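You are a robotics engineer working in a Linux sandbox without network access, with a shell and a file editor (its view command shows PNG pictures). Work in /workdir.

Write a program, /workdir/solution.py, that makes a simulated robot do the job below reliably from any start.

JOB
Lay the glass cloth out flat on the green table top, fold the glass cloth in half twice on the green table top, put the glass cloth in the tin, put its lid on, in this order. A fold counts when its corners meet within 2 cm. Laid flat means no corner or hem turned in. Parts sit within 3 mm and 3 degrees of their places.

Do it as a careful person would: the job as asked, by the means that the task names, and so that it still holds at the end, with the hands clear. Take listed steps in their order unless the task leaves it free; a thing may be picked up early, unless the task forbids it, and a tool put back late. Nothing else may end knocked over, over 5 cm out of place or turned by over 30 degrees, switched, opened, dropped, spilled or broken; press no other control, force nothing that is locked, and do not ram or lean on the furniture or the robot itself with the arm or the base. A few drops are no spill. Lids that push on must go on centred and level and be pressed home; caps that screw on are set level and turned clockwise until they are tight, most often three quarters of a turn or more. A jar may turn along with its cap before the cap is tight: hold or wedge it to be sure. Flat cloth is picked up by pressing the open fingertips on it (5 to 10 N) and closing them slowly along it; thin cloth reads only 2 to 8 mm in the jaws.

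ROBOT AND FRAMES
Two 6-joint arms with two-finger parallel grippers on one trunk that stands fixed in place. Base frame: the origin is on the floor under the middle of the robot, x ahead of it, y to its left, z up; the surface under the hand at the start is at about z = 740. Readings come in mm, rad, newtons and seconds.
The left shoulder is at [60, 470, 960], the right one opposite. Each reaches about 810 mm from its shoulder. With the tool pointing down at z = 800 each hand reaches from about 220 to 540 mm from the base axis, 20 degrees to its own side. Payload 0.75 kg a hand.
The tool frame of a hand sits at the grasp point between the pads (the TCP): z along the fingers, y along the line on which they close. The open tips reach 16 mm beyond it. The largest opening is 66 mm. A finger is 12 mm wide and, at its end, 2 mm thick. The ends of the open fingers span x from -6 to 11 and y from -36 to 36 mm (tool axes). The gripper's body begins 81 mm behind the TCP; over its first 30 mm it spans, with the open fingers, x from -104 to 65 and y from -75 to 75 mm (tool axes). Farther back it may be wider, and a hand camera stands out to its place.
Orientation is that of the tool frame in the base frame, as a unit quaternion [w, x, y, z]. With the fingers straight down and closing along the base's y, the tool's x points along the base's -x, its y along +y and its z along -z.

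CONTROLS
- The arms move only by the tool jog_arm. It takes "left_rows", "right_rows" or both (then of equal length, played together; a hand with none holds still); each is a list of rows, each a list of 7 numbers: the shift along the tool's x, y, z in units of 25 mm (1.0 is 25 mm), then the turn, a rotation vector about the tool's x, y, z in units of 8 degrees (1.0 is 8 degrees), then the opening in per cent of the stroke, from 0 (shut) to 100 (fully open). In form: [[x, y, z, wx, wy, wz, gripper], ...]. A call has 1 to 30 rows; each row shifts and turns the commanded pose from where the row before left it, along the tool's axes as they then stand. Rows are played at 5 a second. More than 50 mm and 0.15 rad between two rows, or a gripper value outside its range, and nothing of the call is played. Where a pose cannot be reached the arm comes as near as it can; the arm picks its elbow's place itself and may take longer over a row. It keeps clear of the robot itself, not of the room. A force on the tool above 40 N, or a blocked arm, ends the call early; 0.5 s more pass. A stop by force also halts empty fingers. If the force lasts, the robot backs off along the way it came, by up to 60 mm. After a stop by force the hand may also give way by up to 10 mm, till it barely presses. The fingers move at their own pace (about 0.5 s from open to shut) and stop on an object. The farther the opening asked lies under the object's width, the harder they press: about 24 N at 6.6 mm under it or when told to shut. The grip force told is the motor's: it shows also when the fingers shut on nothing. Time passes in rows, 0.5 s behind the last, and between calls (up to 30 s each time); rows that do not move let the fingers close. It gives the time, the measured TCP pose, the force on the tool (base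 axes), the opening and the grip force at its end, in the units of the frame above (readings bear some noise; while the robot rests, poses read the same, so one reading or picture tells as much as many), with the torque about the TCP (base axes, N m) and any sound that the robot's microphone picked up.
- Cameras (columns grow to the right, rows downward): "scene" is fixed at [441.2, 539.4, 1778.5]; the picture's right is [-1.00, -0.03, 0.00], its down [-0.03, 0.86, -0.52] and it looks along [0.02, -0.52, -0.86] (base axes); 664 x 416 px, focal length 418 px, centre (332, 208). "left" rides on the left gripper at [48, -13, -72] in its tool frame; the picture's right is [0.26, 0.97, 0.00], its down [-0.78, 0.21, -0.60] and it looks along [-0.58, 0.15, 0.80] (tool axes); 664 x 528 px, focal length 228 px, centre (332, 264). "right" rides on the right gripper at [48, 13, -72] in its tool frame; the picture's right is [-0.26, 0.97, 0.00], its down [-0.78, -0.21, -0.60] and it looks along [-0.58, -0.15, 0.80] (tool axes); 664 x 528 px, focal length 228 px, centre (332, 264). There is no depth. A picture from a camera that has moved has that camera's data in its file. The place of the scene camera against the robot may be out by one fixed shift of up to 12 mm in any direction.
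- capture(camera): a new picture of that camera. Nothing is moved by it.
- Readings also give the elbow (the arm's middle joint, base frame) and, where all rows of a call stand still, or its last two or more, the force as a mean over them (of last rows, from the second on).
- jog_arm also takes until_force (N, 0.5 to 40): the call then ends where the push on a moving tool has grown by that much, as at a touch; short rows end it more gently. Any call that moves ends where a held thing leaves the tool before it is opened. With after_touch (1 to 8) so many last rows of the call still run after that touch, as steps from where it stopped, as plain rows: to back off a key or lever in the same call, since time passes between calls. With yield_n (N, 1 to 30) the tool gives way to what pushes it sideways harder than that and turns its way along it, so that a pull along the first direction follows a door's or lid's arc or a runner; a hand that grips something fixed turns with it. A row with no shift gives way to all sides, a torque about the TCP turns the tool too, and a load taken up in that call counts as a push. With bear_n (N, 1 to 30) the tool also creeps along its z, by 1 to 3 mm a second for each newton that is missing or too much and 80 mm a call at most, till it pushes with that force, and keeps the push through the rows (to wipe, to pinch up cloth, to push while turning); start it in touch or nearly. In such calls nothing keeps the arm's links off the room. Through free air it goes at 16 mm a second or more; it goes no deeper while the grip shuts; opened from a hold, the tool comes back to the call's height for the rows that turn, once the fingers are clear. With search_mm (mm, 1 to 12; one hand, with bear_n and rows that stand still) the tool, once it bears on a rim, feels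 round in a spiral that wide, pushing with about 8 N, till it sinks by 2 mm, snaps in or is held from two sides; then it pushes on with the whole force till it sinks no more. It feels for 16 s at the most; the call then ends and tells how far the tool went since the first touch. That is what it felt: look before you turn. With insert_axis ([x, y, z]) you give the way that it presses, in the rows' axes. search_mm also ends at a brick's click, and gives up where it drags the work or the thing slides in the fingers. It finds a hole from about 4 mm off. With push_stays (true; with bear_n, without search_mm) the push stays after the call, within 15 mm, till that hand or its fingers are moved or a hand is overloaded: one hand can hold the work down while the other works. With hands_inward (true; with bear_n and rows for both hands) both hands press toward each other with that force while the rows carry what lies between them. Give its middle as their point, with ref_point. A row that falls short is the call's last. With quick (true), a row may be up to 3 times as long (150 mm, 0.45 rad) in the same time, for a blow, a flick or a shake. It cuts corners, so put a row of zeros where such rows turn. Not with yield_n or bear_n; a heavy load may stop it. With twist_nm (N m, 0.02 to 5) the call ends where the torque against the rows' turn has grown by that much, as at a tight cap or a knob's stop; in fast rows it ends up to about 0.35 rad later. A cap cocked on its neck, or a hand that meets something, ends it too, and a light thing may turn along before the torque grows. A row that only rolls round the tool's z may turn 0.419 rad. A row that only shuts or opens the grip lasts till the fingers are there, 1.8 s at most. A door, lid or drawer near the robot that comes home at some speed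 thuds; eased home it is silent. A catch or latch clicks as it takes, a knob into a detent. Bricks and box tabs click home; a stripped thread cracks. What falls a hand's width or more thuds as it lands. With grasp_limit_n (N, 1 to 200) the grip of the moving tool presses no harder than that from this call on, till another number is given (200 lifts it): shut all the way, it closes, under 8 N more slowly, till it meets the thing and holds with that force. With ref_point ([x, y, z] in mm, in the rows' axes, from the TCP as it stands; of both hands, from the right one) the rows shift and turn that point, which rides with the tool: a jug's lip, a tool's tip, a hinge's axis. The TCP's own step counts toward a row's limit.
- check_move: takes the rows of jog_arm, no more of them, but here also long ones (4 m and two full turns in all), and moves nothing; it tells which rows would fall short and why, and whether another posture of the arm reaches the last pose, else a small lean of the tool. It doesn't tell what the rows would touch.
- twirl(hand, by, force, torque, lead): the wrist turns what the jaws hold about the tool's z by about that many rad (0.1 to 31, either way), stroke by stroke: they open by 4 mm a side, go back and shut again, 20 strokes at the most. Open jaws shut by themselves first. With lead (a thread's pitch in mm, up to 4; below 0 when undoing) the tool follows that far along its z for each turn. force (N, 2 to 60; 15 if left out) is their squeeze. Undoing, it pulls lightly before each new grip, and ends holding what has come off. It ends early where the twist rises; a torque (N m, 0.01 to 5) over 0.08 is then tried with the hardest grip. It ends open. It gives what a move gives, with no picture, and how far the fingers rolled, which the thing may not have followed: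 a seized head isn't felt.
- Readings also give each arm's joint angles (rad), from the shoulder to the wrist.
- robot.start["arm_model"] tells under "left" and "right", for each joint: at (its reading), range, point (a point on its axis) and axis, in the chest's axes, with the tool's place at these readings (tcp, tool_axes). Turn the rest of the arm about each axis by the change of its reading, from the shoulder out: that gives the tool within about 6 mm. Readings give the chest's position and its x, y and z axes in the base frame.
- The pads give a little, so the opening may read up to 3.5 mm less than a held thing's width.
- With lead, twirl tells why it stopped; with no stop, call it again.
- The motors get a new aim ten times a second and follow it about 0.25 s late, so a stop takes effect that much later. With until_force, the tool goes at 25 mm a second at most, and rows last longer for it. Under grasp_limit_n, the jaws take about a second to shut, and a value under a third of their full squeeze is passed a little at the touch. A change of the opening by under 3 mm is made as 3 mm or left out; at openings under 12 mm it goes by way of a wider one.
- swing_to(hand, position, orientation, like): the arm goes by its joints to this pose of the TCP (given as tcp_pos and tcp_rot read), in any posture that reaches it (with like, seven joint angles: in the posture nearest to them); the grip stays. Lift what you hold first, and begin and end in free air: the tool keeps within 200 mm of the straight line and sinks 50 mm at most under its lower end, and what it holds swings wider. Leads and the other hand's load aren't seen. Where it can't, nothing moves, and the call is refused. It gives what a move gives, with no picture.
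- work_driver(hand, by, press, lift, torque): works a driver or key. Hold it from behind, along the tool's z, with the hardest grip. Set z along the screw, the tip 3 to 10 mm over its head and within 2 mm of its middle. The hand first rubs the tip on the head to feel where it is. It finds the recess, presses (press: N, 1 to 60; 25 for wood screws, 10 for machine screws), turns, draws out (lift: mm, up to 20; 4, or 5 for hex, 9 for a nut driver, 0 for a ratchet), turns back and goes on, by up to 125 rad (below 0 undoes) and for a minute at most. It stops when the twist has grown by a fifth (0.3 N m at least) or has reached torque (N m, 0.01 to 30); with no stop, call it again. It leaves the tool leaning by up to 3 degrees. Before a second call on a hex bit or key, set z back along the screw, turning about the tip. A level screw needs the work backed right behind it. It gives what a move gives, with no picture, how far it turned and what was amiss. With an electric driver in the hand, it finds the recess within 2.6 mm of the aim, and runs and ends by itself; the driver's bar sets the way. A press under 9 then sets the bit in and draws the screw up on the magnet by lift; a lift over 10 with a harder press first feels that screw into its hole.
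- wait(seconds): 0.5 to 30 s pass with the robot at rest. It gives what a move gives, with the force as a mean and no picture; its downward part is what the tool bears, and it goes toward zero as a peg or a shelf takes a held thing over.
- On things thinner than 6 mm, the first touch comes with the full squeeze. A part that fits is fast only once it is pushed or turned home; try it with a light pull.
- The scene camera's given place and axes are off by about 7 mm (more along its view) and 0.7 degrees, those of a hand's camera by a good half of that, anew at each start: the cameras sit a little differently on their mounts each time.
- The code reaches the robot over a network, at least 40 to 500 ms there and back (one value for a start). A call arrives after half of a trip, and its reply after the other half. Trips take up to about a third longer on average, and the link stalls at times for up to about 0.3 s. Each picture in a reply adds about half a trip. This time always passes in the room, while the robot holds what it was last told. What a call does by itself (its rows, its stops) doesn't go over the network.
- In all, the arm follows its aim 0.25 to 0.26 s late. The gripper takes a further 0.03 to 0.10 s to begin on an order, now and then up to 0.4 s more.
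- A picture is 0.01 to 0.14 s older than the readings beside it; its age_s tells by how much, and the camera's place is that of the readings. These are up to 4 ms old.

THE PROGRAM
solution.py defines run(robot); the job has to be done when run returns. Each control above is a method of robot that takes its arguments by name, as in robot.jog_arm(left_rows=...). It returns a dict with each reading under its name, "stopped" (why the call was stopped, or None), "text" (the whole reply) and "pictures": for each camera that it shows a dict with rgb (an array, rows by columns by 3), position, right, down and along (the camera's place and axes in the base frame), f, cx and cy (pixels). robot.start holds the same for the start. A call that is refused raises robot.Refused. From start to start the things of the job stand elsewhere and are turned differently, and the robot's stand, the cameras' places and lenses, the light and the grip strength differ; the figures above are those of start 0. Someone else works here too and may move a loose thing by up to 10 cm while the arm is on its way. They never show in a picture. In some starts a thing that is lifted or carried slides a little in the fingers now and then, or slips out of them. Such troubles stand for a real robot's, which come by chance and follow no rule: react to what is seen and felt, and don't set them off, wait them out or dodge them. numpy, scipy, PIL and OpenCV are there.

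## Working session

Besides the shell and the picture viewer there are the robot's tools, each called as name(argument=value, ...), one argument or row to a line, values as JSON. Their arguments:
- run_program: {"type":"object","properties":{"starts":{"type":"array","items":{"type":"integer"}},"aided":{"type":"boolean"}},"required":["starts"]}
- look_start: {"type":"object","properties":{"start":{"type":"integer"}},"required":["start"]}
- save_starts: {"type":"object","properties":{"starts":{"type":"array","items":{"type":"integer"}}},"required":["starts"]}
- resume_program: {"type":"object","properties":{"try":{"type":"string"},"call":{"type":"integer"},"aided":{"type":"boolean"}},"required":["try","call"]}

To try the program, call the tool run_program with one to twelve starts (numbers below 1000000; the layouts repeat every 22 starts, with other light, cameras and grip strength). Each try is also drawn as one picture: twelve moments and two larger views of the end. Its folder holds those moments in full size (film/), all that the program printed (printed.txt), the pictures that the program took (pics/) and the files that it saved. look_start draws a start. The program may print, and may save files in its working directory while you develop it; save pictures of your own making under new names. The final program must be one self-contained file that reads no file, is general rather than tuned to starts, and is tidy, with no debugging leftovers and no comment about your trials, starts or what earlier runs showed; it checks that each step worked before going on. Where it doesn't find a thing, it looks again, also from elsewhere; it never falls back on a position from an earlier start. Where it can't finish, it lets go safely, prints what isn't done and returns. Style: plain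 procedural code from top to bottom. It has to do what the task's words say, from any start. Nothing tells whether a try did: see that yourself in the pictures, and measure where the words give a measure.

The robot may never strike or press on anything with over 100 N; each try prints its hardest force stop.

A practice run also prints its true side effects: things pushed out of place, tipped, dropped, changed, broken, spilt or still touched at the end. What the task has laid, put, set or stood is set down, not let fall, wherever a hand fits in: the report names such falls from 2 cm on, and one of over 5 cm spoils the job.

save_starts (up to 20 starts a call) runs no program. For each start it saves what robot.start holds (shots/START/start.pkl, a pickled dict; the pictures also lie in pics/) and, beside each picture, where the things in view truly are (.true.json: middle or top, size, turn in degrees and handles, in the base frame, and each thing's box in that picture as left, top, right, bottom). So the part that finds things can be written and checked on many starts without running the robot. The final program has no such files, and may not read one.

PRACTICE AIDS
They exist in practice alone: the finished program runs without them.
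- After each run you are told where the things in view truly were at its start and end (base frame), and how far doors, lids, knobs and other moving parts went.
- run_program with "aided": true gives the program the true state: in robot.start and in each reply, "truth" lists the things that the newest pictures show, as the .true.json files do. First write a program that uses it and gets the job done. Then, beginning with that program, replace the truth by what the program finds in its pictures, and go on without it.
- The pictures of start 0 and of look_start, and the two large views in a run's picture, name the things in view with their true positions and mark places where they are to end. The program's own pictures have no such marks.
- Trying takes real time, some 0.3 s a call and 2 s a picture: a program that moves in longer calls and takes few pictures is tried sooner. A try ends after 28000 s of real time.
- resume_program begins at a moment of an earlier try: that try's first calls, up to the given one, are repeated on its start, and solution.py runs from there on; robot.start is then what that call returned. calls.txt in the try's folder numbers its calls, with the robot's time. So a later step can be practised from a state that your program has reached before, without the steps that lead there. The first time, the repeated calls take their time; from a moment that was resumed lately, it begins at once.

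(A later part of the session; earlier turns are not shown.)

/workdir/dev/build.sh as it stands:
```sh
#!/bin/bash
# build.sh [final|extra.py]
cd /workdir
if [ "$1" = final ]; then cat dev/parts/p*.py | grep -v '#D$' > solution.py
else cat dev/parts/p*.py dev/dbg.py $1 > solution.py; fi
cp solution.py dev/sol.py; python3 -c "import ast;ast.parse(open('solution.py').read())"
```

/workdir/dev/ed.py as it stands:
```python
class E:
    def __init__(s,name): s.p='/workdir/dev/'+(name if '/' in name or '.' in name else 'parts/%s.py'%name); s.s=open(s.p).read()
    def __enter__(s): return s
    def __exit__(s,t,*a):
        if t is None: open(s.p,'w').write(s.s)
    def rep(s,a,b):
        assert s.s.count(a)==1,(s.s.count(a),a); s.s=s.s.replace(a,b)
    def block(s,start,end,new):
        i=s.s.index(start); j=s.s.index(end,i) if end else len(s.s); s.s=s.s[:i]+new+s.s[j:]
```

```bash
cd /workdir; sed -n '360,500p' dev/parts/p1.py; sed -n '1,400p' dev/parts/p5.py | awk '/^def either_hand/{exit} {print}'
```

```text
    """Waypoints from one pose to another by way of that height."""
    far = distance(goal[0][:2], start[0][:2]) > 60
    rise, over = (drawn_in(hand, at(tip, max(tip[2], height)), axes) if far else tip
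                  for tip, axes in (start[:2], goal[:2]))
    return [(rise, start[1], None), (over, *goal[1:]), goal]


def crowding(stages, height):
    """How badly the arms get in each other's way if they go to these goals in turn."""
    poses, total = {hand: aim_of(hand) for hand in HANDS}, 0.0
    for goals in stages:
        paths = {hand: route(hand, poses[hand], goals[hand], height) for hand in goals}
        for leg in range(3):
            ends = dict(poses, **{hand: paths[hand][leg][:2] for hand in goals})
            for share in np.linspace(0.125, 1, 8):
                balls = []
                for hand in HANDS:
                    (tip, axes), end = poses[hand], ends[hand][0]
                    turn = cv2.Rodrigues(share * turn_between(hand, poses[hand], ends[hand]))[0]
                    balls.append(arm_balls(hand, tip + share * (end - tip), axes @ turn))
                total += max(14 - gap_between(*balls), 0)
            poses = ends
    return total


def travel(goals, height=880.0):
    """Go to poses (tip, axes, opening), one hand after the other if they would meet."""
    choices = [[goals]]
    for hand in goals:
        other = OTHER[hand]
        in_turn = [{hand: goals[hand]}] + ([{other: goals[other]}] if other in goals else [])
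        choices += [in_turn, [{other: parking(other)}] + in_turn]
    if crowding(choices[0], height) > 0:
        choices.sort(key=lambda stages: crowding(stages, height) + 3 * len(stages))
        note("crowded", [(len(s), crowding(s, height)) for s in choices])  #D
    for stage in choices[0]:
        if not any(follow({hand: route(hand, aim_of(hand), goal, height + extra)
                           for hand, goal in stage.items()}) for extra in (0, 30)):
            for hand in stage:
                if aim_of(hand)[0][2] > TABLE + 130 and state["opening"][hand] > 0:
                    state["aim"][hand] = as_read(hand, *parking(hand)[:2])
                    regain_aim(hand)
            return False
        for hand in state["adrift"] & set(stage):
            regain_aim(hand)
    return True


def park(hands):
    return travel({hand: parking(hand) for hand in hands}, height=920.0)

# ---------------------------------------------------------------- handling the cloth

NEAR_HEM = 258.0
CARRYING_ANGLES = np.mgrid[-120:121:10, -40:81:5, -40:41:10].reshape(3, -1)
CARRYING_AXES = tool_axes(*CARRYING_ANGLES)
# By what is pinched: its layers, the opening, how far inside the edges the outer fingertip and the
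# fingers' middle come down at least, by how many degrees the outer finger dips, and how much standing upright counts.
PINCHES = {"corner": (1, 32.0, -3.0, 9.0, 0.0, 1.0), "top": (2, 32.0, 9.0, 14.0, 0.0, 1.0),
           "sheet": (1, 43.0, 0.0, 12.0, 0.0, 1.0), "pad": (4, 66.0, -5.0, 0.0, 2.3, 1.0),
           "free": (2, 47.0, -14.0, (0.0, 14.0), 2.3, 8.0), "joined": (2, 47.0, -14.0, (0.0, 12.0), 0.5, 1.0),
           "ear": (1, 12.0, 52.0, 0.0, -5.0, 1.0)}


def survey(centre=None):
    """Look at the whole cloth with both hands; returns its plan."""
    for attempt in range(4):
        if centre is None:
            if attempt:
                park(HANDS)
            view = table_view([snap("scene")], state["top"].mean(axis=0), 510, 3.0)
            if view["outline"] is None or view["area"] < 0.08 * CLOTH ** 2:
                continue
            centre = view["centre"]
        travel({hand: viewpoint(hand, at(centre + [0, SIDE[hand] * 125], TABLE), 370,
                                heading=-SIDE[hand] * 90, low=15) for hand in HANDS})
        view = table_view([snap(camera) for camera in HANDS + ("scene",)], centre, 330, 1.5)
        true_cloth("survey")  #D
        if view["outline"] is None or view["area"] < 0.12 * CLOTH ** 2:
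            centre = None
        elif np.linalg.norm(view["centre"] - centre) > 70 and attempt < 3:
            centre = view["centre"]
        else:
            return view
    raise Unfinished("the cloth is nowhere to be seen")


def spot_at(place, inward, edges, kind, care=1.0, **more):
    """How to pinch the cloth at a place on its outline, inside the edges that have these inward bearings.

    The fingers close along the last edge; care tells how much that matters.
    """
    how = zip(("layers", "opening", "margin", "inset", "dip", "upright"), PINCHES[kind])
    return dict(how, place=place, inward=inward, edges=np.array([direction(edge) for edge in edges]),
                heading=edges[-1], care=care, **more)


def corner_spot(corner, toward, kind="corner", **options):
    """A spot in a corner, with the fingers closing along that edge which runs nearer to the bearing toward."""
    inward = corner["inward"]
    turn = np.copysign(45, wrapped(toward - inward))
    return dict(corner, **spot_at(corner["place"], inward, [inward + turn, inward - turn], kind, **options))


def edge_spot(place, inward, kind, **options):
    """A spot inside an edge, with the fingers closing across it."""
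    return dict(spot_at(place, inward, [inward], kind, care=3.0, **options), heading=inward + 90)


def hem_spots(left, right, **options):
    """The spots at which the hands take a hem by its corners."""
    run = bearing(left["place"] - right["place"])
    return {"left": corner_spot(left, run + 180, **options), "right": corner_spot(right, run, **options)}


def pinch_place(spot, axes=None):
    """The place between the open fingertips."""
    closing = direction(spot["heading"] + 90 if axes is None else bearing(axes[:, 1]))
    insets = np.maximum(spot["margin"] + spot["opening"] / 2 * np.abs(spot["edges"] @ closing), spot["inset"])
    return spot["place"] + insets @ spot["edges"]


def plan_pinch(spots):
    """The tool axes with which the hands can pinch their spots together and their cost, or None."""
    turn, tilt = (grid.ravel() for grid in np.meshgrid(np.arange(-180, 180, 5), np.arange(-20, 41, 4)))
    tips, ways = {}, {}
    for hand, spot in spots.items():
        tips[hand] = at(pinch_place(spot), TABLE + 2 * spot["layers"] - 2)
        heading = spot["heading"] + turn
        costs = (spot["upright"] * (tilt ** 2 / 30 + 0.3 * np.abs(tilt))
                 + spot["care"] * np.abs(wrapped(turn, 180))
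                 + 0.15 * np.maximum(np.abs(wrapped(heading - azimuth(hand, tips[hand]))) - 75, 0))
        roll = spot["dip"] * spot["edges"][0] @ direction(heading + 90)
        ways[hand] = postures(hand, tips[hand], tool_axes(heading, tilt, roll), costs, 12)
    return keep_apart(tips, ways)


def over(spot, axes):
    return at(pinch_place(spot, axes), TABLE + 75) - at(axes[:, 2], 0) * 60, axes, STROKE


def hover_over(spots):
    """Bring the open hands over their spots. Returns the axes in which they are to pinch, or None."""
    axes, _ = plan_pinch(spots) or (None, None)
    arrived = axes and travel({hand: over(spots[hand], axes[hand]) for hand in spots}, height=865.0)
    return axes if arrived else None


def to_middle_line(view, spot, place):
    """The step along a spot's edge from a place on it to the cloth's middle line, which runs beside a stripe.

    It is nil for spots that are not meant to lie on that line.
    """
    if "stripe" not in spot:
        return np.zeros(2)
    steps = np.arange(-21, 21.1, 0.5)[:, None] * spot["stripe"]
    profile = gaussian_filter1d(redness(view, place + STRIPE / 2 * spot["stripe"] + steps, spot["inward"]), 5)
    note("stripe", steps[np.argmax(profile)] @ spot["stripe"], 100 * profile.max(), 100 * np.median(profile))  #D
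    return steps[np.argmax(profile)] * (profile.max() > np.median(profile) + 0.02)


def spot_below(hand, spot):
    """Find the corner or edge of a spot again from close by. Returns the spot as seen, or None."""
    view, inward = table_view([snap(hand)], spot["place"], 110, 0.7), direction(spot["inward"])
    costs = [(distance(c["place"], spot["place"]) + 0.3 * c["angles"][:2].mean()
              + 0.3 * abs(wrapped(c["inward"] - spot["inward"])), k, c)
             for k, c in enumerate(corners_of(view, widest=160))
             if distance(c["place"], spot["place"]) < 40 and abs(wrapped(c["inward"] - spot["inward"])) < 60]
    draw("hover" + hand[0], view, [spot["place"]], [(c["place"], c["place"] + 20 * direction(c["inward"])) for _, _, c in sorted(costs)[:1]])  #D
    note("corner", hand, spot["place"], costs and min(costs)[2])  #D
    if costs and len(spot["edges"]) == 2:
        return dict(spot, place=min(costs)[2]["place"])
    if view["outline"] is None or not view["seen"].any():
        return None
    offsets = view["outline"][view["seen"]] - spot["place"]
    nearest = offsets[np.argmin(np.linalg.norm(offsets, axis=1))]
    place = spot["place"] + nearest @ inward * inward
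    return dict(spot, place=place + to_middle_line(view, spot, place)) if np.linalg.norm(nearest) < 18 else None


def holds_cloth(hand):
    return 0.35 < grip_width(hand) < 14


def upward_force(hand):
    return state["readings"].get(hand + "_mean force", state["readings"][hand + "_force"])[2]


def press(places, floor=TABLE, gently=False):
    """Lower the fingertips from just over a floor until they push on it.

    An arm gives way both up and outward, so its aim sinks and draws in alike.
    """
    free = {hand: upward_force(hand) for hand in places}
    out = {hand: place - state["shoulder"][hand][:2] for hand, place in places.items()}
    spring = {hand: (np.linalg.norm(out[hand]) / 430) ** 2 for hand in places}
    depths = {hand: (pose_of(hand)[0] - aim_of(hand)[0])[2] + 1.7 + spring[hand] if gently else 5 * spring[hand] - 1
              for hand in places}
    for _ in range(8 if gently else 6):
        move({hand: (at(places[hand] - 0.6 * (depths[hand] + 2) * unit(out[hand]), floor - depths[hand]), None, None)
              for hand in places}, speed=50, rest=3)
        weak = [hand for hand in places if upward_force(hand) - free[hand] < 5]
        note("pressed", {hand: (pose_of(hand)[0] - at(place, TABLE), upward_force(hand) - free[hand]) for hand, place in places.items()})  #D
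        if not weak:
            break
        for hand in weak:
            depths[hand] += 1.3 * spring[hand] if gently else 2 + 2 * spring[hand]


def close_slowly(spots):
    """Close the fingers a little with each row, so that the cloth rises between them.

    A hand moves and rolls meanwhile, so that its inner finger stays put and the outer one
    keeps to the table and pushes the edge. Returns by how much it moves.
    """
    paths, drift = {}, {}
    steps = max(5, *(int(spot["opening"] - 24) // 4 for spot in spots.values()))
    for hand, spot in spots.items():
        (tip, axes), inward = aim_of(hand), at(spot["edges"][0], 0)
        closing = at(direction(bearing(axes[:, 1])), 0)
        drift[hand], paths[hand] = (spot["opening"] / 2 - 2) * (closing @ inward) * closing - 0.7 * UP, []
        for share in np.linspace(0, 1, steps + 1)[1:]:
            opening = spot["opening"] * (1 - share) + 24 * share
            roll = np.radians(spot["dip"]) * (spot["opening"] / max(opening, 28) - 1) * np.cross(inward, UP)
            paths[hand].append((tip + share * drift[hand], cv2.Rodrigues(roll)[0] @ axes, opening))
    if not follow(paths):
        move({hand: path[-1] for hand, path in paths.items()}, speed=60)
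    move({hand: (None, None, 14) for hand in spots})
    set_grip(spots, 0)
    return drift


def jammed(hand, layers):
    """Whether a piece of cloth stands crosswise between the fingers, so that they don't clamp the other layers."""
    return layers > 1 and grip_width(hand) > 2 * PLY * layers + 2.8


def landing_error(hand, spot):
    """The step that would take the fingers, which press on the cloth, to their place in a spot."""
    tip, inward = pose_of(hand)[0][:2], spot["edges"][0]
    if "stripe" in spot:
        return to_middle_line(table_view([snap(hand)], tip, 70, 0.7), spot, tip - spot["inset"] * inward)
    depth = None
    if spot["dip"] > 0:
        depth = depth_inside(table_view([snap(hand)], tip, 70, 0.7), tip, inward)
    note("depth", hand, depth)  #D
    return np.zeros(2) if depth is None else np.clip(spot["margin"] + spot["opening"] / 2 - depth, -12, 12) * inward


def press_on(spots, axes):
    """Press the open fingertips on the cloth at spots. Returns the places that the hands aim at for it.

    A first descent shows how far the arms trail; the second comes the same way and allows for it.
    """
    def descend(places, **options):
        follow({hand: [(at(place + 9 * direction(azimuth(hand, place) + 90), TABLE + 42),
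                        axes[hand], spots[hand]["opening"]), (at(place, TABLE + 24), None, None),
                       (at(place, TABLE + 11 + 2 * layers), None, None)]
                for hand, place in places.items()}, speed=130, **options)

    aims = {hand: pinch_place(spot, axes[hand]) for hand, spot in spots.items()}
    layers = max(spot["layers"] for spot in spots.values())
    descend(aims)
    places = {hand: 2 * aim - pose_of(hand)[0][:2] for hand, aim in aims.items()}
    astray = dict(places)
    for _ in range(4):
        descend(astray, rest=3)
        note("landing", {hand: pose_of(hand)[0] - at(aim, TABLE) for hand, aim in aims.items()})  #D
        press(astray, TABLE + 4 * (layers > 1), gently=layers > 2)
        for hand in list(astray):
            miss = landing_error(hand, spots[hand])
            if np.linalg.norm(miss) < 2.6:
                del astray[hand]
            else:
                astray[hand] = places[hand] = places[hand] + 0.8 * miss
        if not astray:
            break
    return places


def pinch(spots, places):
    """Close the fingers that press on spots, and lift the pleats a little."""
    state["pinched"].update({hand: pose_of(hand) for hand in spots})
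    drift = close_slowly(spots)
    for _ in range(2):
        stuck = [hand for hand, spot in spots.items() if jammed(hand, spot["layers"])]
        if stuck:
            note("REBITE", {hand: grip_width(hand) for hand in stuck})  #D
            set_grip(stuck, 22)
            set_grip(stuck, 0)
    note("closed", {hand: (pose_of(hand)[0] - at(place, TABLE), grip_width(hand)) for hand, place in places.items()})  #D
    move({hand: (at(place + drift[hand][:2], TABLE + 14), None, None) for hand, place in places.items()}, speed=60, rest=3)
    note("lifted", [grip_width(hand) for hand in places])  #D


def take(spots):
    """Look closely at spots, note where they are seen and pinch them. Returns whether all are held.

    A hand that comes up empty may have pressed with one finger only, so it tries again rolled either way.
    """
    def failed_at(hands):
        state["failed"] += [spots[hand]["place"] for hand in hands]
        state["misses"] += 1
        return False

    axes = hover_over(spots)
    seen = {hand: axes and spot_below(hand, spot) for hand, spot in spots.items()}
    if not all(seen.values()):
        return failed_at(hand for hand in spots if not seen[hand])
    if not all(within_reach(hand, at(pinch_place(spot, axes[hand]), TABLE), axes[hand])
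               for hand, spot in seen.items()):
        axes = hover_over(seen)
        if not axes:
            return failed_at(spots)
    spots.update(seen)
    pinch(spots, press_on(spots, axes))
    roll = {hand: np.copysign(np.radians(2.5), (state["pinched"][hand][1] - axes[hand])[2, 1]) for hand in spots}
    for share in (1, -2):
        empty = [hand for hand in spots if not holds_cloth(hand)]
        if not empty:
            break
        note("EMPTY", empty, roll)  #D
        axes.update({hand: axes[hand] @ cv2.Rodrigues(np.array([share * roll[hand], 0, 0]))[0] for hand in empty})
        move({hand: over(spots[hand], axes[hand]) for hand in empty})
        for hand in empty:
            spot = spot_below(hand, spots[hand]) or spots[hand]
            spots[hand] = dict(spot, opening=min(spot["opening"] + 6, STROKE), inset=np.add(spot["inset"], 4))
        again = {hand: spots[hand] for hand in empty}
        pinch(again, press_on(again, axes))
    empty = [hand for hand in spots if not holds_cloth(hand)]
    if empty:
        let_go(spots)
        return failed_at(empty)
    state["failed"], state["misses"] = [], 0
    return True


def draw_up(hands, floor=TABLE):
    """Raise the open fingers out of the cloth, and part the hands if they are close."""
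    tips = {hand: at(aim_of(hand)[0], floor + 90) for hand in hands}
    room = {hand: 40 * unit(tips[hand] - tips.get(OTHER[hand], tips[hand])) for hand in hands}
    follow({hand: [(drawn_in(hand, tip, aim_of(hand)[1]), None, None)
                   for tip in (tips[hand] - 40 * UP, tips[hand] + room[hand] * (hands_apart() < 220))]
            for hand in hands}, speed=150)


def let_go(hands, floor=TABLE, opening=42):
    """Open the fingers just over a floor and draw them up."""
    move({hand: (at(aim_of(hand)[0], floor + 4 + 17 * abs(aim_of(hand)[1][2, 1])), None, None)
          for hand in hands}, speed=100)
    set_grip(hands, opening)
    draw_up(hands, floor)


def sweep_out():
    """Let go of a hem and brush its corners outward, as far as there is room."""
    tips = {hand: aim_of(hand)[0][:2] for hand in HANDS}
    move({hand: (at(tips[hand], TABLE + 3), None, None) for hand in HANDS}, speed=100)
    set_grip(HANDS, 24)
    goals = {}
    for hand, tip in tips.items():
        way = [at(tip + length * unit(tip - tips[OTHER[hand]]), TABLE + 8) for length in (38, 26, 14, 0)]
        goals[hand] = next((end for end in way if clear_of_things(end, aim_of(hand)[1])), way[-1]), None, None
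    move(goals, speed=70)
    draw_up(HANDS)


def brush(strokes, outward):
    """Open the fingers that press on the cloth by a stroke for each hand, then draw them up.

    The inner finger holds the cloth down; the outer one skims over it and at last presses it flat.
    """
    level = cv2.Rodrigues(np.radians(6.5) * np.cross(UP, outward))[0]
    follow({hand: [(aim_of(hand)[0] + part * (outward / 2 + 0.04 * UP), None, PINCHES["ear"][1] + part)
                   for part in np.linspace(0, stroke, 6)[1:]] + [(None, level @ aim_of(hand)[1], None)]
            for hand, stroke in strokes.items()}, rest=3)
    if len(strokes) > 1: ends("brushed")  #D
    draw_up(strokes)


def ways_to_slide(hand, start, pivot, shift, turn, floor):
    """The ways (tips, axes, cost) in which a hand can turn what it presses at start about pivot and shift it."""
    shares = np.linspace(0, 1, 7)
    tips = np.array([at(pivot + share ** 1.5 * shift + about_z(share * turn)[:2, :2] @ (start - pivot), floor)
                     for share in shares])
    for askew in range(-60, 61, 20):
        headings = azimuth(hand, tips[3]) + askew + (shares - 0.5) * turn
        tilts = [least_tilt(hand, tip, heading, margin=8) for tip, heading in zip(tips, headings)]
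        if None not in tilts:
            yield tips, tool_axes(headings, tilts), max(tilts) + 0.1 * abs(askew)


def plan_slide(starts, *motion):
    """The cheapest ways by hand in which the hands slide the cloth without touching each other, or None."""
    pairings = product(*(ways_to_slide(hand, start, *motion) for hand, start in starts.items()))
    for ways in sorted(pairings, key=lambda ways: sum(cost for *_, cost in ways)):
        poses = {hand: list(zip(tips, axes)) for hand, (tips, axes, _) in zip(starts, ways)}
        balls = [[arm_balls(hand, *pose) for pose in poses[hand]] for hand in poses]
        if len(balls) == 1 or min(map(gap_between, *balls)) > 28:
            return poses
    return None


def slide(choices, pivot, shift, floor=TABLE):
    """Press the open fingertips on the cloth, then turn it about pivot and shift it on the floor.

    Of the choices (places by hand, turn) the first that the hands can follow is taken. Returns whether there is one.
    """
    for starts, turn in choices:
        ways = plan_slide(starts, pivot, shift, turn, floor)
        if not ways:
            continue
        note("slide", starts, turn)  #D
        goals = {hand: (way[0][0] + 90 * UP, way[0][1], 60) for hand, way in ways.items()}
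        travel({hand: goals.get(hand, parking(hand)) for hand in HANDS})
        move({hand: (at(start, floor + 24), None, None) for hand, start in starts.items()}, speed=100, rest=3)
        press(starts, floor + 4)
        follow({hand: [(tip + aim_of(hand)[0] - way[0][0], axes, None) for tip, axes in way]
                for hand, way in ways.items()}, speed=70, rest=1)
        draw_up(starts, floor)
        state["spine"] += turn
        return True
    return False
```

```bash
cd /workdir; cat dev/parts/p3.py; cat dev/t17.py; cat dev/off.py
```

```text
# ---------------------------------------------------------------- seeing the cloth

def table_view(shots, centre, half, cell, z=TABLE + 2):
    """A plan of the table about centre, each cell from the picture that sees it best.

    It holds the cloth's outline in steps of 1 mm, counter-clockwise, for each point
    of it whether bare table is seen beside it, and how red the cloth is in each cell.
    """
    steps = np.arange(-half, half + cell / 2, cell)
    grid = np.dstack(np.meshgrid(centre[0] + steps, centre[1] + steps, [z]))
    best, share, red = np.zeros((3,) + grid.shape[:2])
    picture = np.zeros(grid.shape, np.uint8)  #D
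    for shot in shots:
        pixels = (project(shot, grid) - 0.5).astype(np.float32)
        tinware = cv2.morphologyEx(shot["blue"].astype(np.uint8), cv2.MORPH_OPEN, np.ones((7, 7)))
        lining = shot["lining"] & (square_distance(np.asarray(centre)[:2], state["tin"]) < TIN_HALF)
        masks = shot["white"] & ~lining, shot["green"] | lining | (tinware > 0)
        known = cv2.morphologyEx((masks[0] | masks[1]).astype(np.uint8), cv2.MORPH_OPEN, np.ones((3, 3)))
        white, green = (cv2.remap((mask * known).astype(np.float32), pixels, None, cv2.INTER_LINEAR)
                        for mask in masks)
        ray = camera_pose(shot)[0] - grid
        merit = (white + green > 0.8) * ray[..., 2] ** 2 / np.linalg.norm(ray, axis=2) ** 3
        picture[(merit > best) | (best == 0)] = cv2.remap(shot["rgb"], pixels, None, cv2.INTER_LINEAR)[(merit > best) | (best == 0)]  #D
        share = np.where(merit > best, white / (white + green + 1e-6), share)
        red = np.where(merit > best, cv2.remap(shot["red"], pixels, None, cv2.INTER_LINEAR), red)
        best = np.maximum(best, merit)
    on_top = np.all((grid[..., :2] > state["top"][0] + 8) & (grid[..., :2] < state["top"][1] + 3), axis=2)
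    view = {"origin": grid[0, 0, :2], "cell": cell, "known": (best > 0) & on_top, "outline": None}
    view["rgb"] = picture  #D
    cloth = (view["known"] & (share > 0.5)).astype(np.uint8)
    bare = (view["known"] & (share <= 0.5)).astype(np.uint8)
    view["cloth"], view["red"] = cloth.astype(float), cloth * red
    size = 2 * int(1 + 4 / cell) + 1
    cloth = cv2.morphologyEx(cloth, cv2.MORPH_CLOSE, np.ones((size, size))) & (1 - bare)
    blobs = outlines(cloth)
    if not blobs or cv2.contourArea(blobs[0]) * cell ** 2 < 400:
        return view
    ring = blobs[0][::-1]
    seen = cv2.dilate(bare, np.ones((size + 4, size + 4)))[ring[:, 1], ring[:, 0]]
    ring = gaussian_filter1d(view["origin"] + cell * ring, 0.8, axis=0, mode="wrap")
    arc = np.r_[0, np.cumsum(np.linalg.norm(np.diff(ring, axis=0), axis=1))]
    even = np.arange(0.0, arc[-1])
    view["outline"] = np.c_[np.interp(even, arc, ring[:, 0]), np.interp(even, arc, ring[:, 1])]
    view["seen"] = np.interp(even, arc, seen) > 0.5
    moments = cv2.moments(view["outline"].astype(np.float32))
    view["area"] = moments["m00"]
    view["centre"] = np.array([moments["m10"], moments["m01"]]) / moments["m00"]
    return view


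def opening_angles(outline, span):
    """The inner angle at each point of an outline, between the points span mm either side."""
    ahead = np.roll(outline, -span, axis=0) - outline
    behind = np.roll(outline, span, axis=0) - outline
    angles = (bearing(behind.T) - bearing(ahead.T)) % 360
    return angles, bearing(ahead.T) + angles / 2


def corners_of(view, widest=150):
    """The pointed places of the cloth's outline."""
    outline = view["outline"]
    if outline is None:
        return []
    fine, _ = opening_angles(outline, 14)
    middle, inward = opening_angles(outline, 30)
    coarse, _ = opening_angles(outline, 60)
    pointed = (fine + middle) / 2
    corners = []
    for index in np.argsort(pointed):
        if pointed[index] > widest:
            break
        around = np.arange(index - 22, index + 23) % len(outline)
        if pointed[index] <= pointed[around].min() and view["seen"][around[10:-10]].mean() > 0.8:
            corners.append({"place": outline[index], "inward": inward[index], "index": index,
                            "angles": np.array([fine[index], middle[index], coarse[index]])})
    return corners


def redness(view, starts, inward):
    """How red the cloth is, on average, along a line from each of the starts toward that bearing."""
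    points = starts[:, None] + np.arange(6.0, 56.0)[:, None] * direction(inward)
    cells = ((points - view["origin"]) / view["cell"]).T[::-1]
    red, cloth = (map_coordinates(view[key], cells, order=1).sum(axis=0) for key in ("red", "cloth"))
    return red / np.maximum(cloth, 20)


def first_stripe(view, corner, along, across):
    """How far from a corner the stripes begin that cross one of its edges, and how regular they are (0 to 0.7)."""
    steps = np.arange(8.0, 8 + 2 * STRIPE_PITCH)
    red = redness(view, corner + steps[:, None] * along, bearing(across))
    wave = (red - red.mean()) @ np.exp(2j * np.pi * steps / STRIPE_PITCH)
    return np.angle(wave) / (2 * np.pi) * STRIPE_PITCH, abs(wave) / (np.abs(red - red.mean()).sum() + 1e-6)


def depth_inside(view, place, inward):
    """How far a place lies inside the edge of the cloth that has this inward direction, or None."""
    if view["outline"] is None:
        return None
    run = np.array([inward[1], -inward[0]])
    heading = unit(np.roll(view["outline"], -3, axis=0) - np.roll(view["outline"], 3, axis=0))
    offsets = place - view["outline"]
    edge = view["seen"] & (heading @ run > 0.85) & (np.abs(offsets @ run) < 35)
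    return np.median(offsets[edge] @ inward) if edge.sum() > 8 else None


def rectangle(view, angle):
    """The corners of a rectangle of cloth whose far side lies toward about that bearing.

    They are the near left, near right, far right and far left one, each where two sides
    would meet. A corner tells how far the cloth falls short of it and how bent the side after it is.
    """
    outline = view["outline"]
    angle += wrapped(cv2.minAreaRect(outline.astype(np.float32))[2] - angle, 90)
    ends = [np.argmax(outline @ direction(angle + turn)) for turn in (135, 225, 315, 45)]
    lines, bends = [], []
    for first, last in zip(ends, np.roll(ends, -1)):
        side = np.roll(outline, -first, axis=0)[:(last - first) % len(outline)]
        if len(side) < 60:
            return None
        side = side[len(side) // 7:-(len(side) // 7)]
        normal = np.linalg.svd(side - side.mean(axis=0), full_matrices=False)[2][1]
        lines.append(np.r_[normal, side.mean(axis=0) @ normal])
        bends.append(np.abs(side @ normal - lines[-1][2]).max())
    meeting = np.stack([np.roll(lines, 1, axis=0), lines], axis=1)
    if np.abs(np.linalg.det(meeting[..., :2])).min() < 0.7:
        return None
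    places = np.linalg.solve(meeting[..., :2], meeting[..., 2:])[..., 0]
    ahead = np.roll(places, -1, axis=0) - places
    inward = unit(ahead) - np.roll(unit(ahead), 1, axis=0)
    return [{"place": place, "inward": bearing(way), "side": np.linalg.norm(side), "bend": bend,
             "missing": -cv2.pointPolygonTest(outline.astype(np.float32), place.tolist(), True)}
            for place, way, side, bend in zip(places, inward, ahead, bends)]
from off import *
import re; P.note('x')
for f in sorted(glob.glob('/workdir/runs/054_start*')+glob.glob('/workdir/runs/04[389]_start*')):
    L=open(f+'/log.txt').read().split('\n')
    ev=[(float(l.split()[0]),l) for l in L if ' above tin ' in l or ' LID ' in l or ' nudged ' in l]
    if not ev: continue
    caps=dl.load(f); reset(); print(f[-11:]); [shot(c) for c in caps[:6]]
    for t,l in ev:
        if 'nudged' in l: continue
        c=[c for c in caps if c['cam']=='right' and abs(c['read']['time']-t)<.06][-1]; s=shot(c,True); n0=len(open('/tmp/dlog.txt').read().split('\n'))
        if 'above' in l:
            r=P.seen_from_above(s,tin=np.r_[P.state['tin'],0]); tin=r[0]; continue
        T,D=P._D['truth']['tin'],P._D['truth']['tin lid']; g=tin+[0,0,0,41]
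        a=P.seen_from_above(s,lid=g); b=P.seen_from_above(s,tin=tin,lid=g)
        q=[x.split('] [')[-1].split(']')[0] for x in open('/tmp/dlog.txt').read().split('\n')[n0-1:] if 'above' in x]
        print('  %.0f true off'%t,np.subtract(D['centre'],T['centre'])[:2],'z',D['centre'][2],'yaw',P.wrapped(D['yaw']-T['yaw'],90),'| alone',a and round(a[0][3]-tin[3],1),q[0],'| both',b and (b[1]-b[0]),b and (b[0]-tin)[:2],q[1])
# offline helpers
import os,sys,glob,pickle
os.environ['DLOG']='/tmp/dlog.txt'; os.environ['DPRE']='/tmp/dd/d'
os.system('rm -rf /tmp/dd /tmp/dlog.txt; mkdir -p /tmp/dd')
sys.path.insert(0,'/workdir/dev')
import numpy as np, cv2, dl
import sol as P
np.set_printoptions(suppress=True,linewidth=200,precision=1)
def reset():
    P.state.clear()
    P.state.update({'shoulder':{'left':np.array([60.,470,960]),'right':np.array([60.,-470,960])},'offsets':{c:np.zeros(6) for c in('scene','left','right')},'mount':{h:np.zeros(3) for h in P.HANDS},'mounts seen':{h:[] for h in P.HANDS},'table colour':{},'sightings':[],'adrift':set()})
def shot(c,cal=False):
    P.state['readings']=c['read']
    s=P.prepare(c['cam'],c['pic'])
    if cal:
        P.state['offsets']=c['cal']['offsets']; P.state['mount']=dict(c['cal']['mount'])
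        for k in('tin','top'):
            if c['cal'].get(k) is not None: P.state[k]=c['cal'][k]
    for t in c['truth'] or []:
        if 'centre' in t: P._D['truth'][t['name']]=t
    return s
def sheet(out,cols=6,sc=1.,pat='/tmp/dd/d*.png'):
    ims=[cv2.imread(f) for f in sorted(glob.glob(pat))]
    dl.grid([cv2.resize(i,None,fx=sc,fy=sc,interpolation=cv2.INTER_AREA)[...,::-1] for i in ims],cols,out)
```

```bash
cd /workdir; dev/build.sh; cd dev; timeout 500 python3 t17.py 2>&1 | cut -c1-200
```

```text
/043_start6
  494 true off [-1.  0.] z 803.0 yaw 1.0 | alone 43.3 0.26 0.76 1.32 | both [-2.8 -0.1  0.6 43.3] [-0.  0.] 0.26 0.75 1.31
  510 true off [-1. -1.] z 799.0 yaw 0.0 | alone 40.3 0.07 0.13 0.19 | both [-0.7 -0.3 -0.  40.3] [0. 0.] 0.07 0.13 0.19
/043_start9
  414 true off [2. 0.] z 803.0 yaw 1.0 | alone 46.4 0.25 0.45 0.90 | both [ 4.9 -4.3  0.1 44.6] [-0.2  4.7] 0.14 0.46 1.05
  439 true off [-1. -1.] z 799.0 yaw 0.0 | alone 40.4 0.09 0.16 0.23 | both [-0.7 -0.4  0.2 40.4] [0. 0.] 0.09 0.16 0.23
/048_start3
  482 true off [0. 0.] z 799.0 yaw 0.0 | alone 40.2 0.09 0.15 0.20 | both [ 0.2 -0.3 -0.3 40.2] [0. 0.] 0.08 0.15 0.20
/048_start9
  518 true off [2. 0.] z 807.0 yaw -4.0 | alone 48.4 0.16 0.31 0.56 | both [ 1.7  0.5 -4.5 48.3] [0.3 0.2] 0.09 0.15 0.20
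  580 true off [1. 0.] z 807.0 yaw 3.0 | alone 48.4 0.08 0.14 0.20 | both [ 1.3 -0.7  3.3 48.4] [-0.5 -0. ] 0.08 0.13 0.19
  669 true off [0. 1.] z 799.0 yaw 0.0 | alone 40.5 0.07 0.12 0.17 | both [-0.2  1.   0.1 40.5] [0. 0.] 0.07 0.12 0.17
/049_start1
  442 true off [1. 0.] z 799.0 yaw 0.0 | alone 40.3 0.09 0.16 0.23 | both [ 0.6  1.9  0.2 40.2] [ 0.4 -1.3] 0.08 0.14 0.20
/049_start2
  546 true off [1. 1.] z 803.0 yaw -1.0 | alone 45.1 0.27 0.71 1.16 | both [-4.9  5.1  0.7 42.8] [ 4.9 -1.2] 0.25 0.40 0.80
  566 true off [ 0. -1.] z 799.0 yaw 0.0 | alone 40.3 0.06 0.13 0.21 | both [-0.2 -0.7  0.2 40.3] [0. 0.] 0.06 0.13 0.21
/049_start5
  419 true off [8. 3.] z 803.0 yaw 1.0 | alone None 0.39 0.89 1.47 | both [ 7.5  5.2  0.1 45.1] [-0.3  0.2] 0.18 0.50 0.78
  440 true off [8. 0.] z 799.0 yaw 0.0 | alone None 1.09 1.52 1.82 | both [-8.1  1.8  0.1 40.3] [ 2.9 -4.9] 0.07 0.12 0.18
  506 true off [0. 0.] z 799.0 yaw 0.0 | alone 40.3 0.08 0.15 0.23 | both [-0.5 -0.1  0.3 40.3] [0. 0.] 0.08 0.15 0.22
/049_start6
  438 true off [0. 0.] z 799.0 yaw 0.0 | alone 40.3 0.07 0.12 0.17 | both [ 0.1 -0.1  0.3 40.3] [0. 0.] 0.07 0.12 0.17
054_start42
  471 true off [7. 7.] z 807.0 yaw 3.0 | alone None 0.96 1.60 2.11 | both [ 7.3  6.8  3.  48.5] [0.2 0.3] 0.13 0.22 0.33
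  565 true off [-3. -3.] z 805.0 yaw -2.0 | alone 46.4 0.30 0.67 0.92 | both [-5.6 -4.7 -1.3 45.5] [1.5 0.8] 0.20 0.43 0.61
054_start44
  569 true off [ 1. -3.] z 805.0 yaw -1.0 | alone None 0.51 0.95 1.26 | both [ 1.8 -5.8 -0.8 47.4] [1.1 2. ] 0.49 0.97 1.28
  596 true off [ 7. -8.] z 800.0 yaw -1.0 | alone None 0.47 1.54 2.35 | both [ 11.8 -10.   -0.9  42.4] [-0.2  0. ] 0.29 0.85 2.30
054_start46
  484 true off [5. 3.] z 807.0 yaw 0.0 | alone 50.3 0.32 0.72 1.50 | both [ 6.9 -7.9 -0.7 47.7] [ 0.4 12.5] 0.22 0.57 1.06
  505 true off [-1. -1.] z 799.0 yaw 0.0 | alone 40.2 0.14 0.23 0.31 | both [-2.4 -2.4  0.1 39.7] [-1.7 -0.1] 0.15 0.22 0.28
  526 true off [-1. -1.] z 799.0 yaw 0.0 | alone 40.2 0.14 0.23 0.31 | both [-2.4 -1.6  0.3 40.1] [-1.2 -0.4] 0.12 0.20 0.27
  547 true off [0. 0.] z 799.0 yaw 0.0 | alone 40.4 0.15 0.25 0.32 | both [ 1.9  2.  -0.1 40.3] [1. 0.] 0.16 0.24 0.31
  568 true off [1. 1.] z 799.0 yaw 0.0 | alone 40.3 0.16 0.25 0.33 | both [ 1.9  2.  -0.1 40.1] [2.1 1. ] 0.16 0.24 0.32
054_start58
  519 true off [5. 0.] z 803.0 yaw 1.0 | alone None 0.44 0.96 2.87 | both [ 8.5  3.5  1.  43.2] [-0.2 -2.8] 0.17 0.38 1.22
  550 true off [0. 1.] z 799.0 yaw 0.0 | alone 40.3 0.13 0.25 0.39 | both [ 2.1  1.8  0.2 40. ] [-0.9  4.1] 0.15 0.24 0.32
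```

```bash
cd /workdir; PYTHONPATH=dev python3 - <<'E'
from ed import E
with E('p7') as e:
    e.rep('''    trust = np.array([[0.2, 0.2, 0.2, 0.5 if len(things) == 1 or kind == "lid" else 20] for kind in things])
''','''    trust = np.array([(6, 6, 6, 20) if kind == "tin" and "lid" in things else (0.2, 0.2, 0.2, 0.5) for kind in things])
''')
E
dev/build.sh; cd dev; sed -i "s/b and (b\[0\]-tin)\[:2\],q\[1\])/b and (b[0]-tin)[:2],q[1],'knob',(lambda k: k is not None and k-tin[:2])(P.find_knob(s,tin,b[1][3] if b else 44)))/" t17.py; timeout 500 python3 t17.py 2>&1 | cut -c1-200
```

```text
/043_start6
  494 true off [-1.  0.] z 803.0 yaw 1.0 | alone 43.3 0.26 0.76 1.32 | both [-2.8 -0.1  0.6 43.3] [0. 0.] 0.26 0.75 1.31 knob [0.8 0.6]
  510 true off [-1. -1.] z 799.0 yaw 0.0 | alone 40.3 0.07 0.13 0.19 | both [-0.7 -0.3 -0.  40.3] [0. 0.] 0.07 0.13 0.19 knob [0.3 0.2]
/043_start9
  414 true off [2. 0.] z 803.0 yaw 1.0 | alone 46.4 0.25 0.45 0.90 | both [ 4.7  0.3  0.1 44.7] [-0.2  0. ] 0.13 0.48 1.09 knob [2.7 0.9]
  439 true off [-1. -1.] z 799.0 yaw 0.0 | alone 40.4 0.09 0.16 0.23 | both [-0.7 -0.4  0.2 40.4] [0. 0.] 0.09 0.16 0.23 knob [0.3 0.4]
/048_start3
  482 true off [0. 0.] z 799.0 yaw 0.0 | alone 40.2 0.09 0.15 0.20 | both [ 0.2 -0.3 -0.3 40.2] [0. 0.] 0.08 0.15 0.20 knob [1.1 0.1]
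/048_start9
  518 true off [2. 0.] z 807.0 yaw -4.0 | alone 48.4 0.16 0.31 0.56 | both [ 2.   0.8 -4.3 48.3] [0. 0.] 0.09 0.15 0.21 knob [3.2 1.3]
  580 true off [1. 0.] z 807.0 yaw 3.0 | alone 48.4 0.08 0.14 0.20 | both [ 0.9 -0.7  3.3 48.4] [-0. -0.] 0.08 0.13 0.19 knob [ 1.9 -0.2]
  669 true off [0. 1.] z 799.0 yaw 0.0 | alone 40.5 0.07 0.12 0.17 | both [-0.2  1.   0.1 40.5] [0. 0.] 0.07 0.12 0.17 knob [0.7 1.7]
/049_start1
  442 true off [1. 0.] z 799.0 yaw 0.0 | alone 40.3 0.09 0.16 0.23 | both [ 0.9  0.5  0.3 40.3] [0. 0.] 0.09 0.16 0.23 knob [1.2 1.3]
/049_start2
  546 true off [1. 1.] z 803.0 yaw -1.0 | alone 45.1 0.27 0.71 1.16 | both [ 0.4  2.3 -0.9 45.1] [ 0. -0.] 0.26 0.71 1.16 knob [-0.4  0.1]
  566 true off [ 0. -1.] z 799.0 yaw 0.0 | alone 40.3 0.06 0.13 0.21 | both [-0.2 -0.7  0.2 40.3] [0. 0.] 0.06 0.13 0.21 knob [0.2 0.1]
/049_start5
  419 true off [8. 3.] z 803.0 yaw 1.0 | alone None 0.39 0.89 1.47 | both [ 7.5  5.2  0.1 45.1] [-0.3  0.2] 0.18 0.51 0.79 knob [8.7 3.2]
  440 true off [8. 0.] z 799.0 yaw 0.0 | alone None 1.09 1.52 1.82 | both [-8.1 -2.5 -0.  40.1] [ 2.8 -0.7] 0.07 0.12 0.19 knob [ 1.1 -2.6]
  506 true off [0. 0.] z 799.0 yaw 0.0 | alone 40.3 0.08 0.15 0.23 | both [-0.5 -0.1  0.3 40.3] [0. 0.] 0.08 0.15 0.22 knob [0.2 0.2]
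/049_start6
  438 true off [0. 0.] z 799.0 yaw 0.0 | alone 40.3 0.07 0.12 0.17 | both [ 0.1 -0.1  0.3 40.3] [0. 0.] 0.07 0.12 0.17 knob [1.1 0.3]
054_start42
  471 true off [7. 7.] z 807.0 yaw 3.0 | alone None 0.96 1.60 2.11 | both [ 7.3  6.8  3.  48.5] [0.1 0.3] 0.13 0.22 0.34 knob [7.7 8.1]
  565 true off [-3. -3.] z 805.0 yaw -2.0 | alone 46.4 0.30 0.67 0.92 | both [-4.3 -3.9 -2.  45.8] [ 0.3 -0. ] 0.24 0.43 0.70 knob [-2.4 -1.2]
054_start44
  569 true off [ 1. -3.] z 805.0 yaw -1.0 | alone None 0.51 0.95 1.26 | both [ 2.9 -3.8 -0.7 47.6] [ 0. -0.] 0.51 0.95 1.28 knob [ 1.3 -0.9]
  596 true off [ 7. -8.] z 800.0 yaw -1.0 | alone None 0.47 1.54 2.35 | both [ 11.8 -10.   -1.   42.4] [-0.2  0. ] 0.30 0.86 2.30 knob [ 6.7 -6. ]
054_start46
  484 true off [5. 3.] z 807.0 yaw 0.0 | alone 50.3 0.32 0.72 1.50 | both [ 5.7  4.7 -0.3 49.6] [0.4 0.4] 0.17 0.74 1.53 knob [5.  2.8]
  505 true off [-1. -1.] z 799.0 yaw 0.0 | alone 40.2 0.14 0.23 0.31 | both [-2.4 -2.4  0.1 39.7] [-1.7 -0.1] 0.15 0.23 0.28 knob [-3.5 -2.4]
  526 true off [-1. -1.] z 799.0 yaw 0.0 | alone 40.2 0.14 0.23 0.31 | both [-2.4 -2.   0.2 40.1] [-1.2 -0.1] 0.13 0.20 0.28 knob [-3.4 -2.2]
  547 true off [0. 0.] z 799.0 yaw 0.0 | alone 40.4 0.15 0.25 0.32 | both [ 2.   1.7 -0.3 40.3] [1.  0.2] 0.10 0.19 0.29 knob [3.3 2.1]
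  568 true off [1. 1.] z 799.0 yaw 0.0 | alone 40.3 0.16 0.25 0.33 | both [-2.4  2.4  0.3 39.6] [6.2 1. ] 0.06 0.12 0.21 knob [4.5 3.1]
054_start58
  519 true off [5. 0.] z 803.0 yaw 1.0 | alone None 0.44 0.96 2.87 | both [ 8.3  0.1  0.3 44. ] [-0.2 -0. ] 0.22 0.69 1.47 knob [4.8 0.8]
  550 true off [0. 1.] z 799.0 yaw 0.0 | alone 40.3 0.13 0.25 0.39 | both [ 2.1  1.8  0.2 40. ] [-0.9  4.1] 0.15 0.25 0.33 knob [1.  6.5]
```

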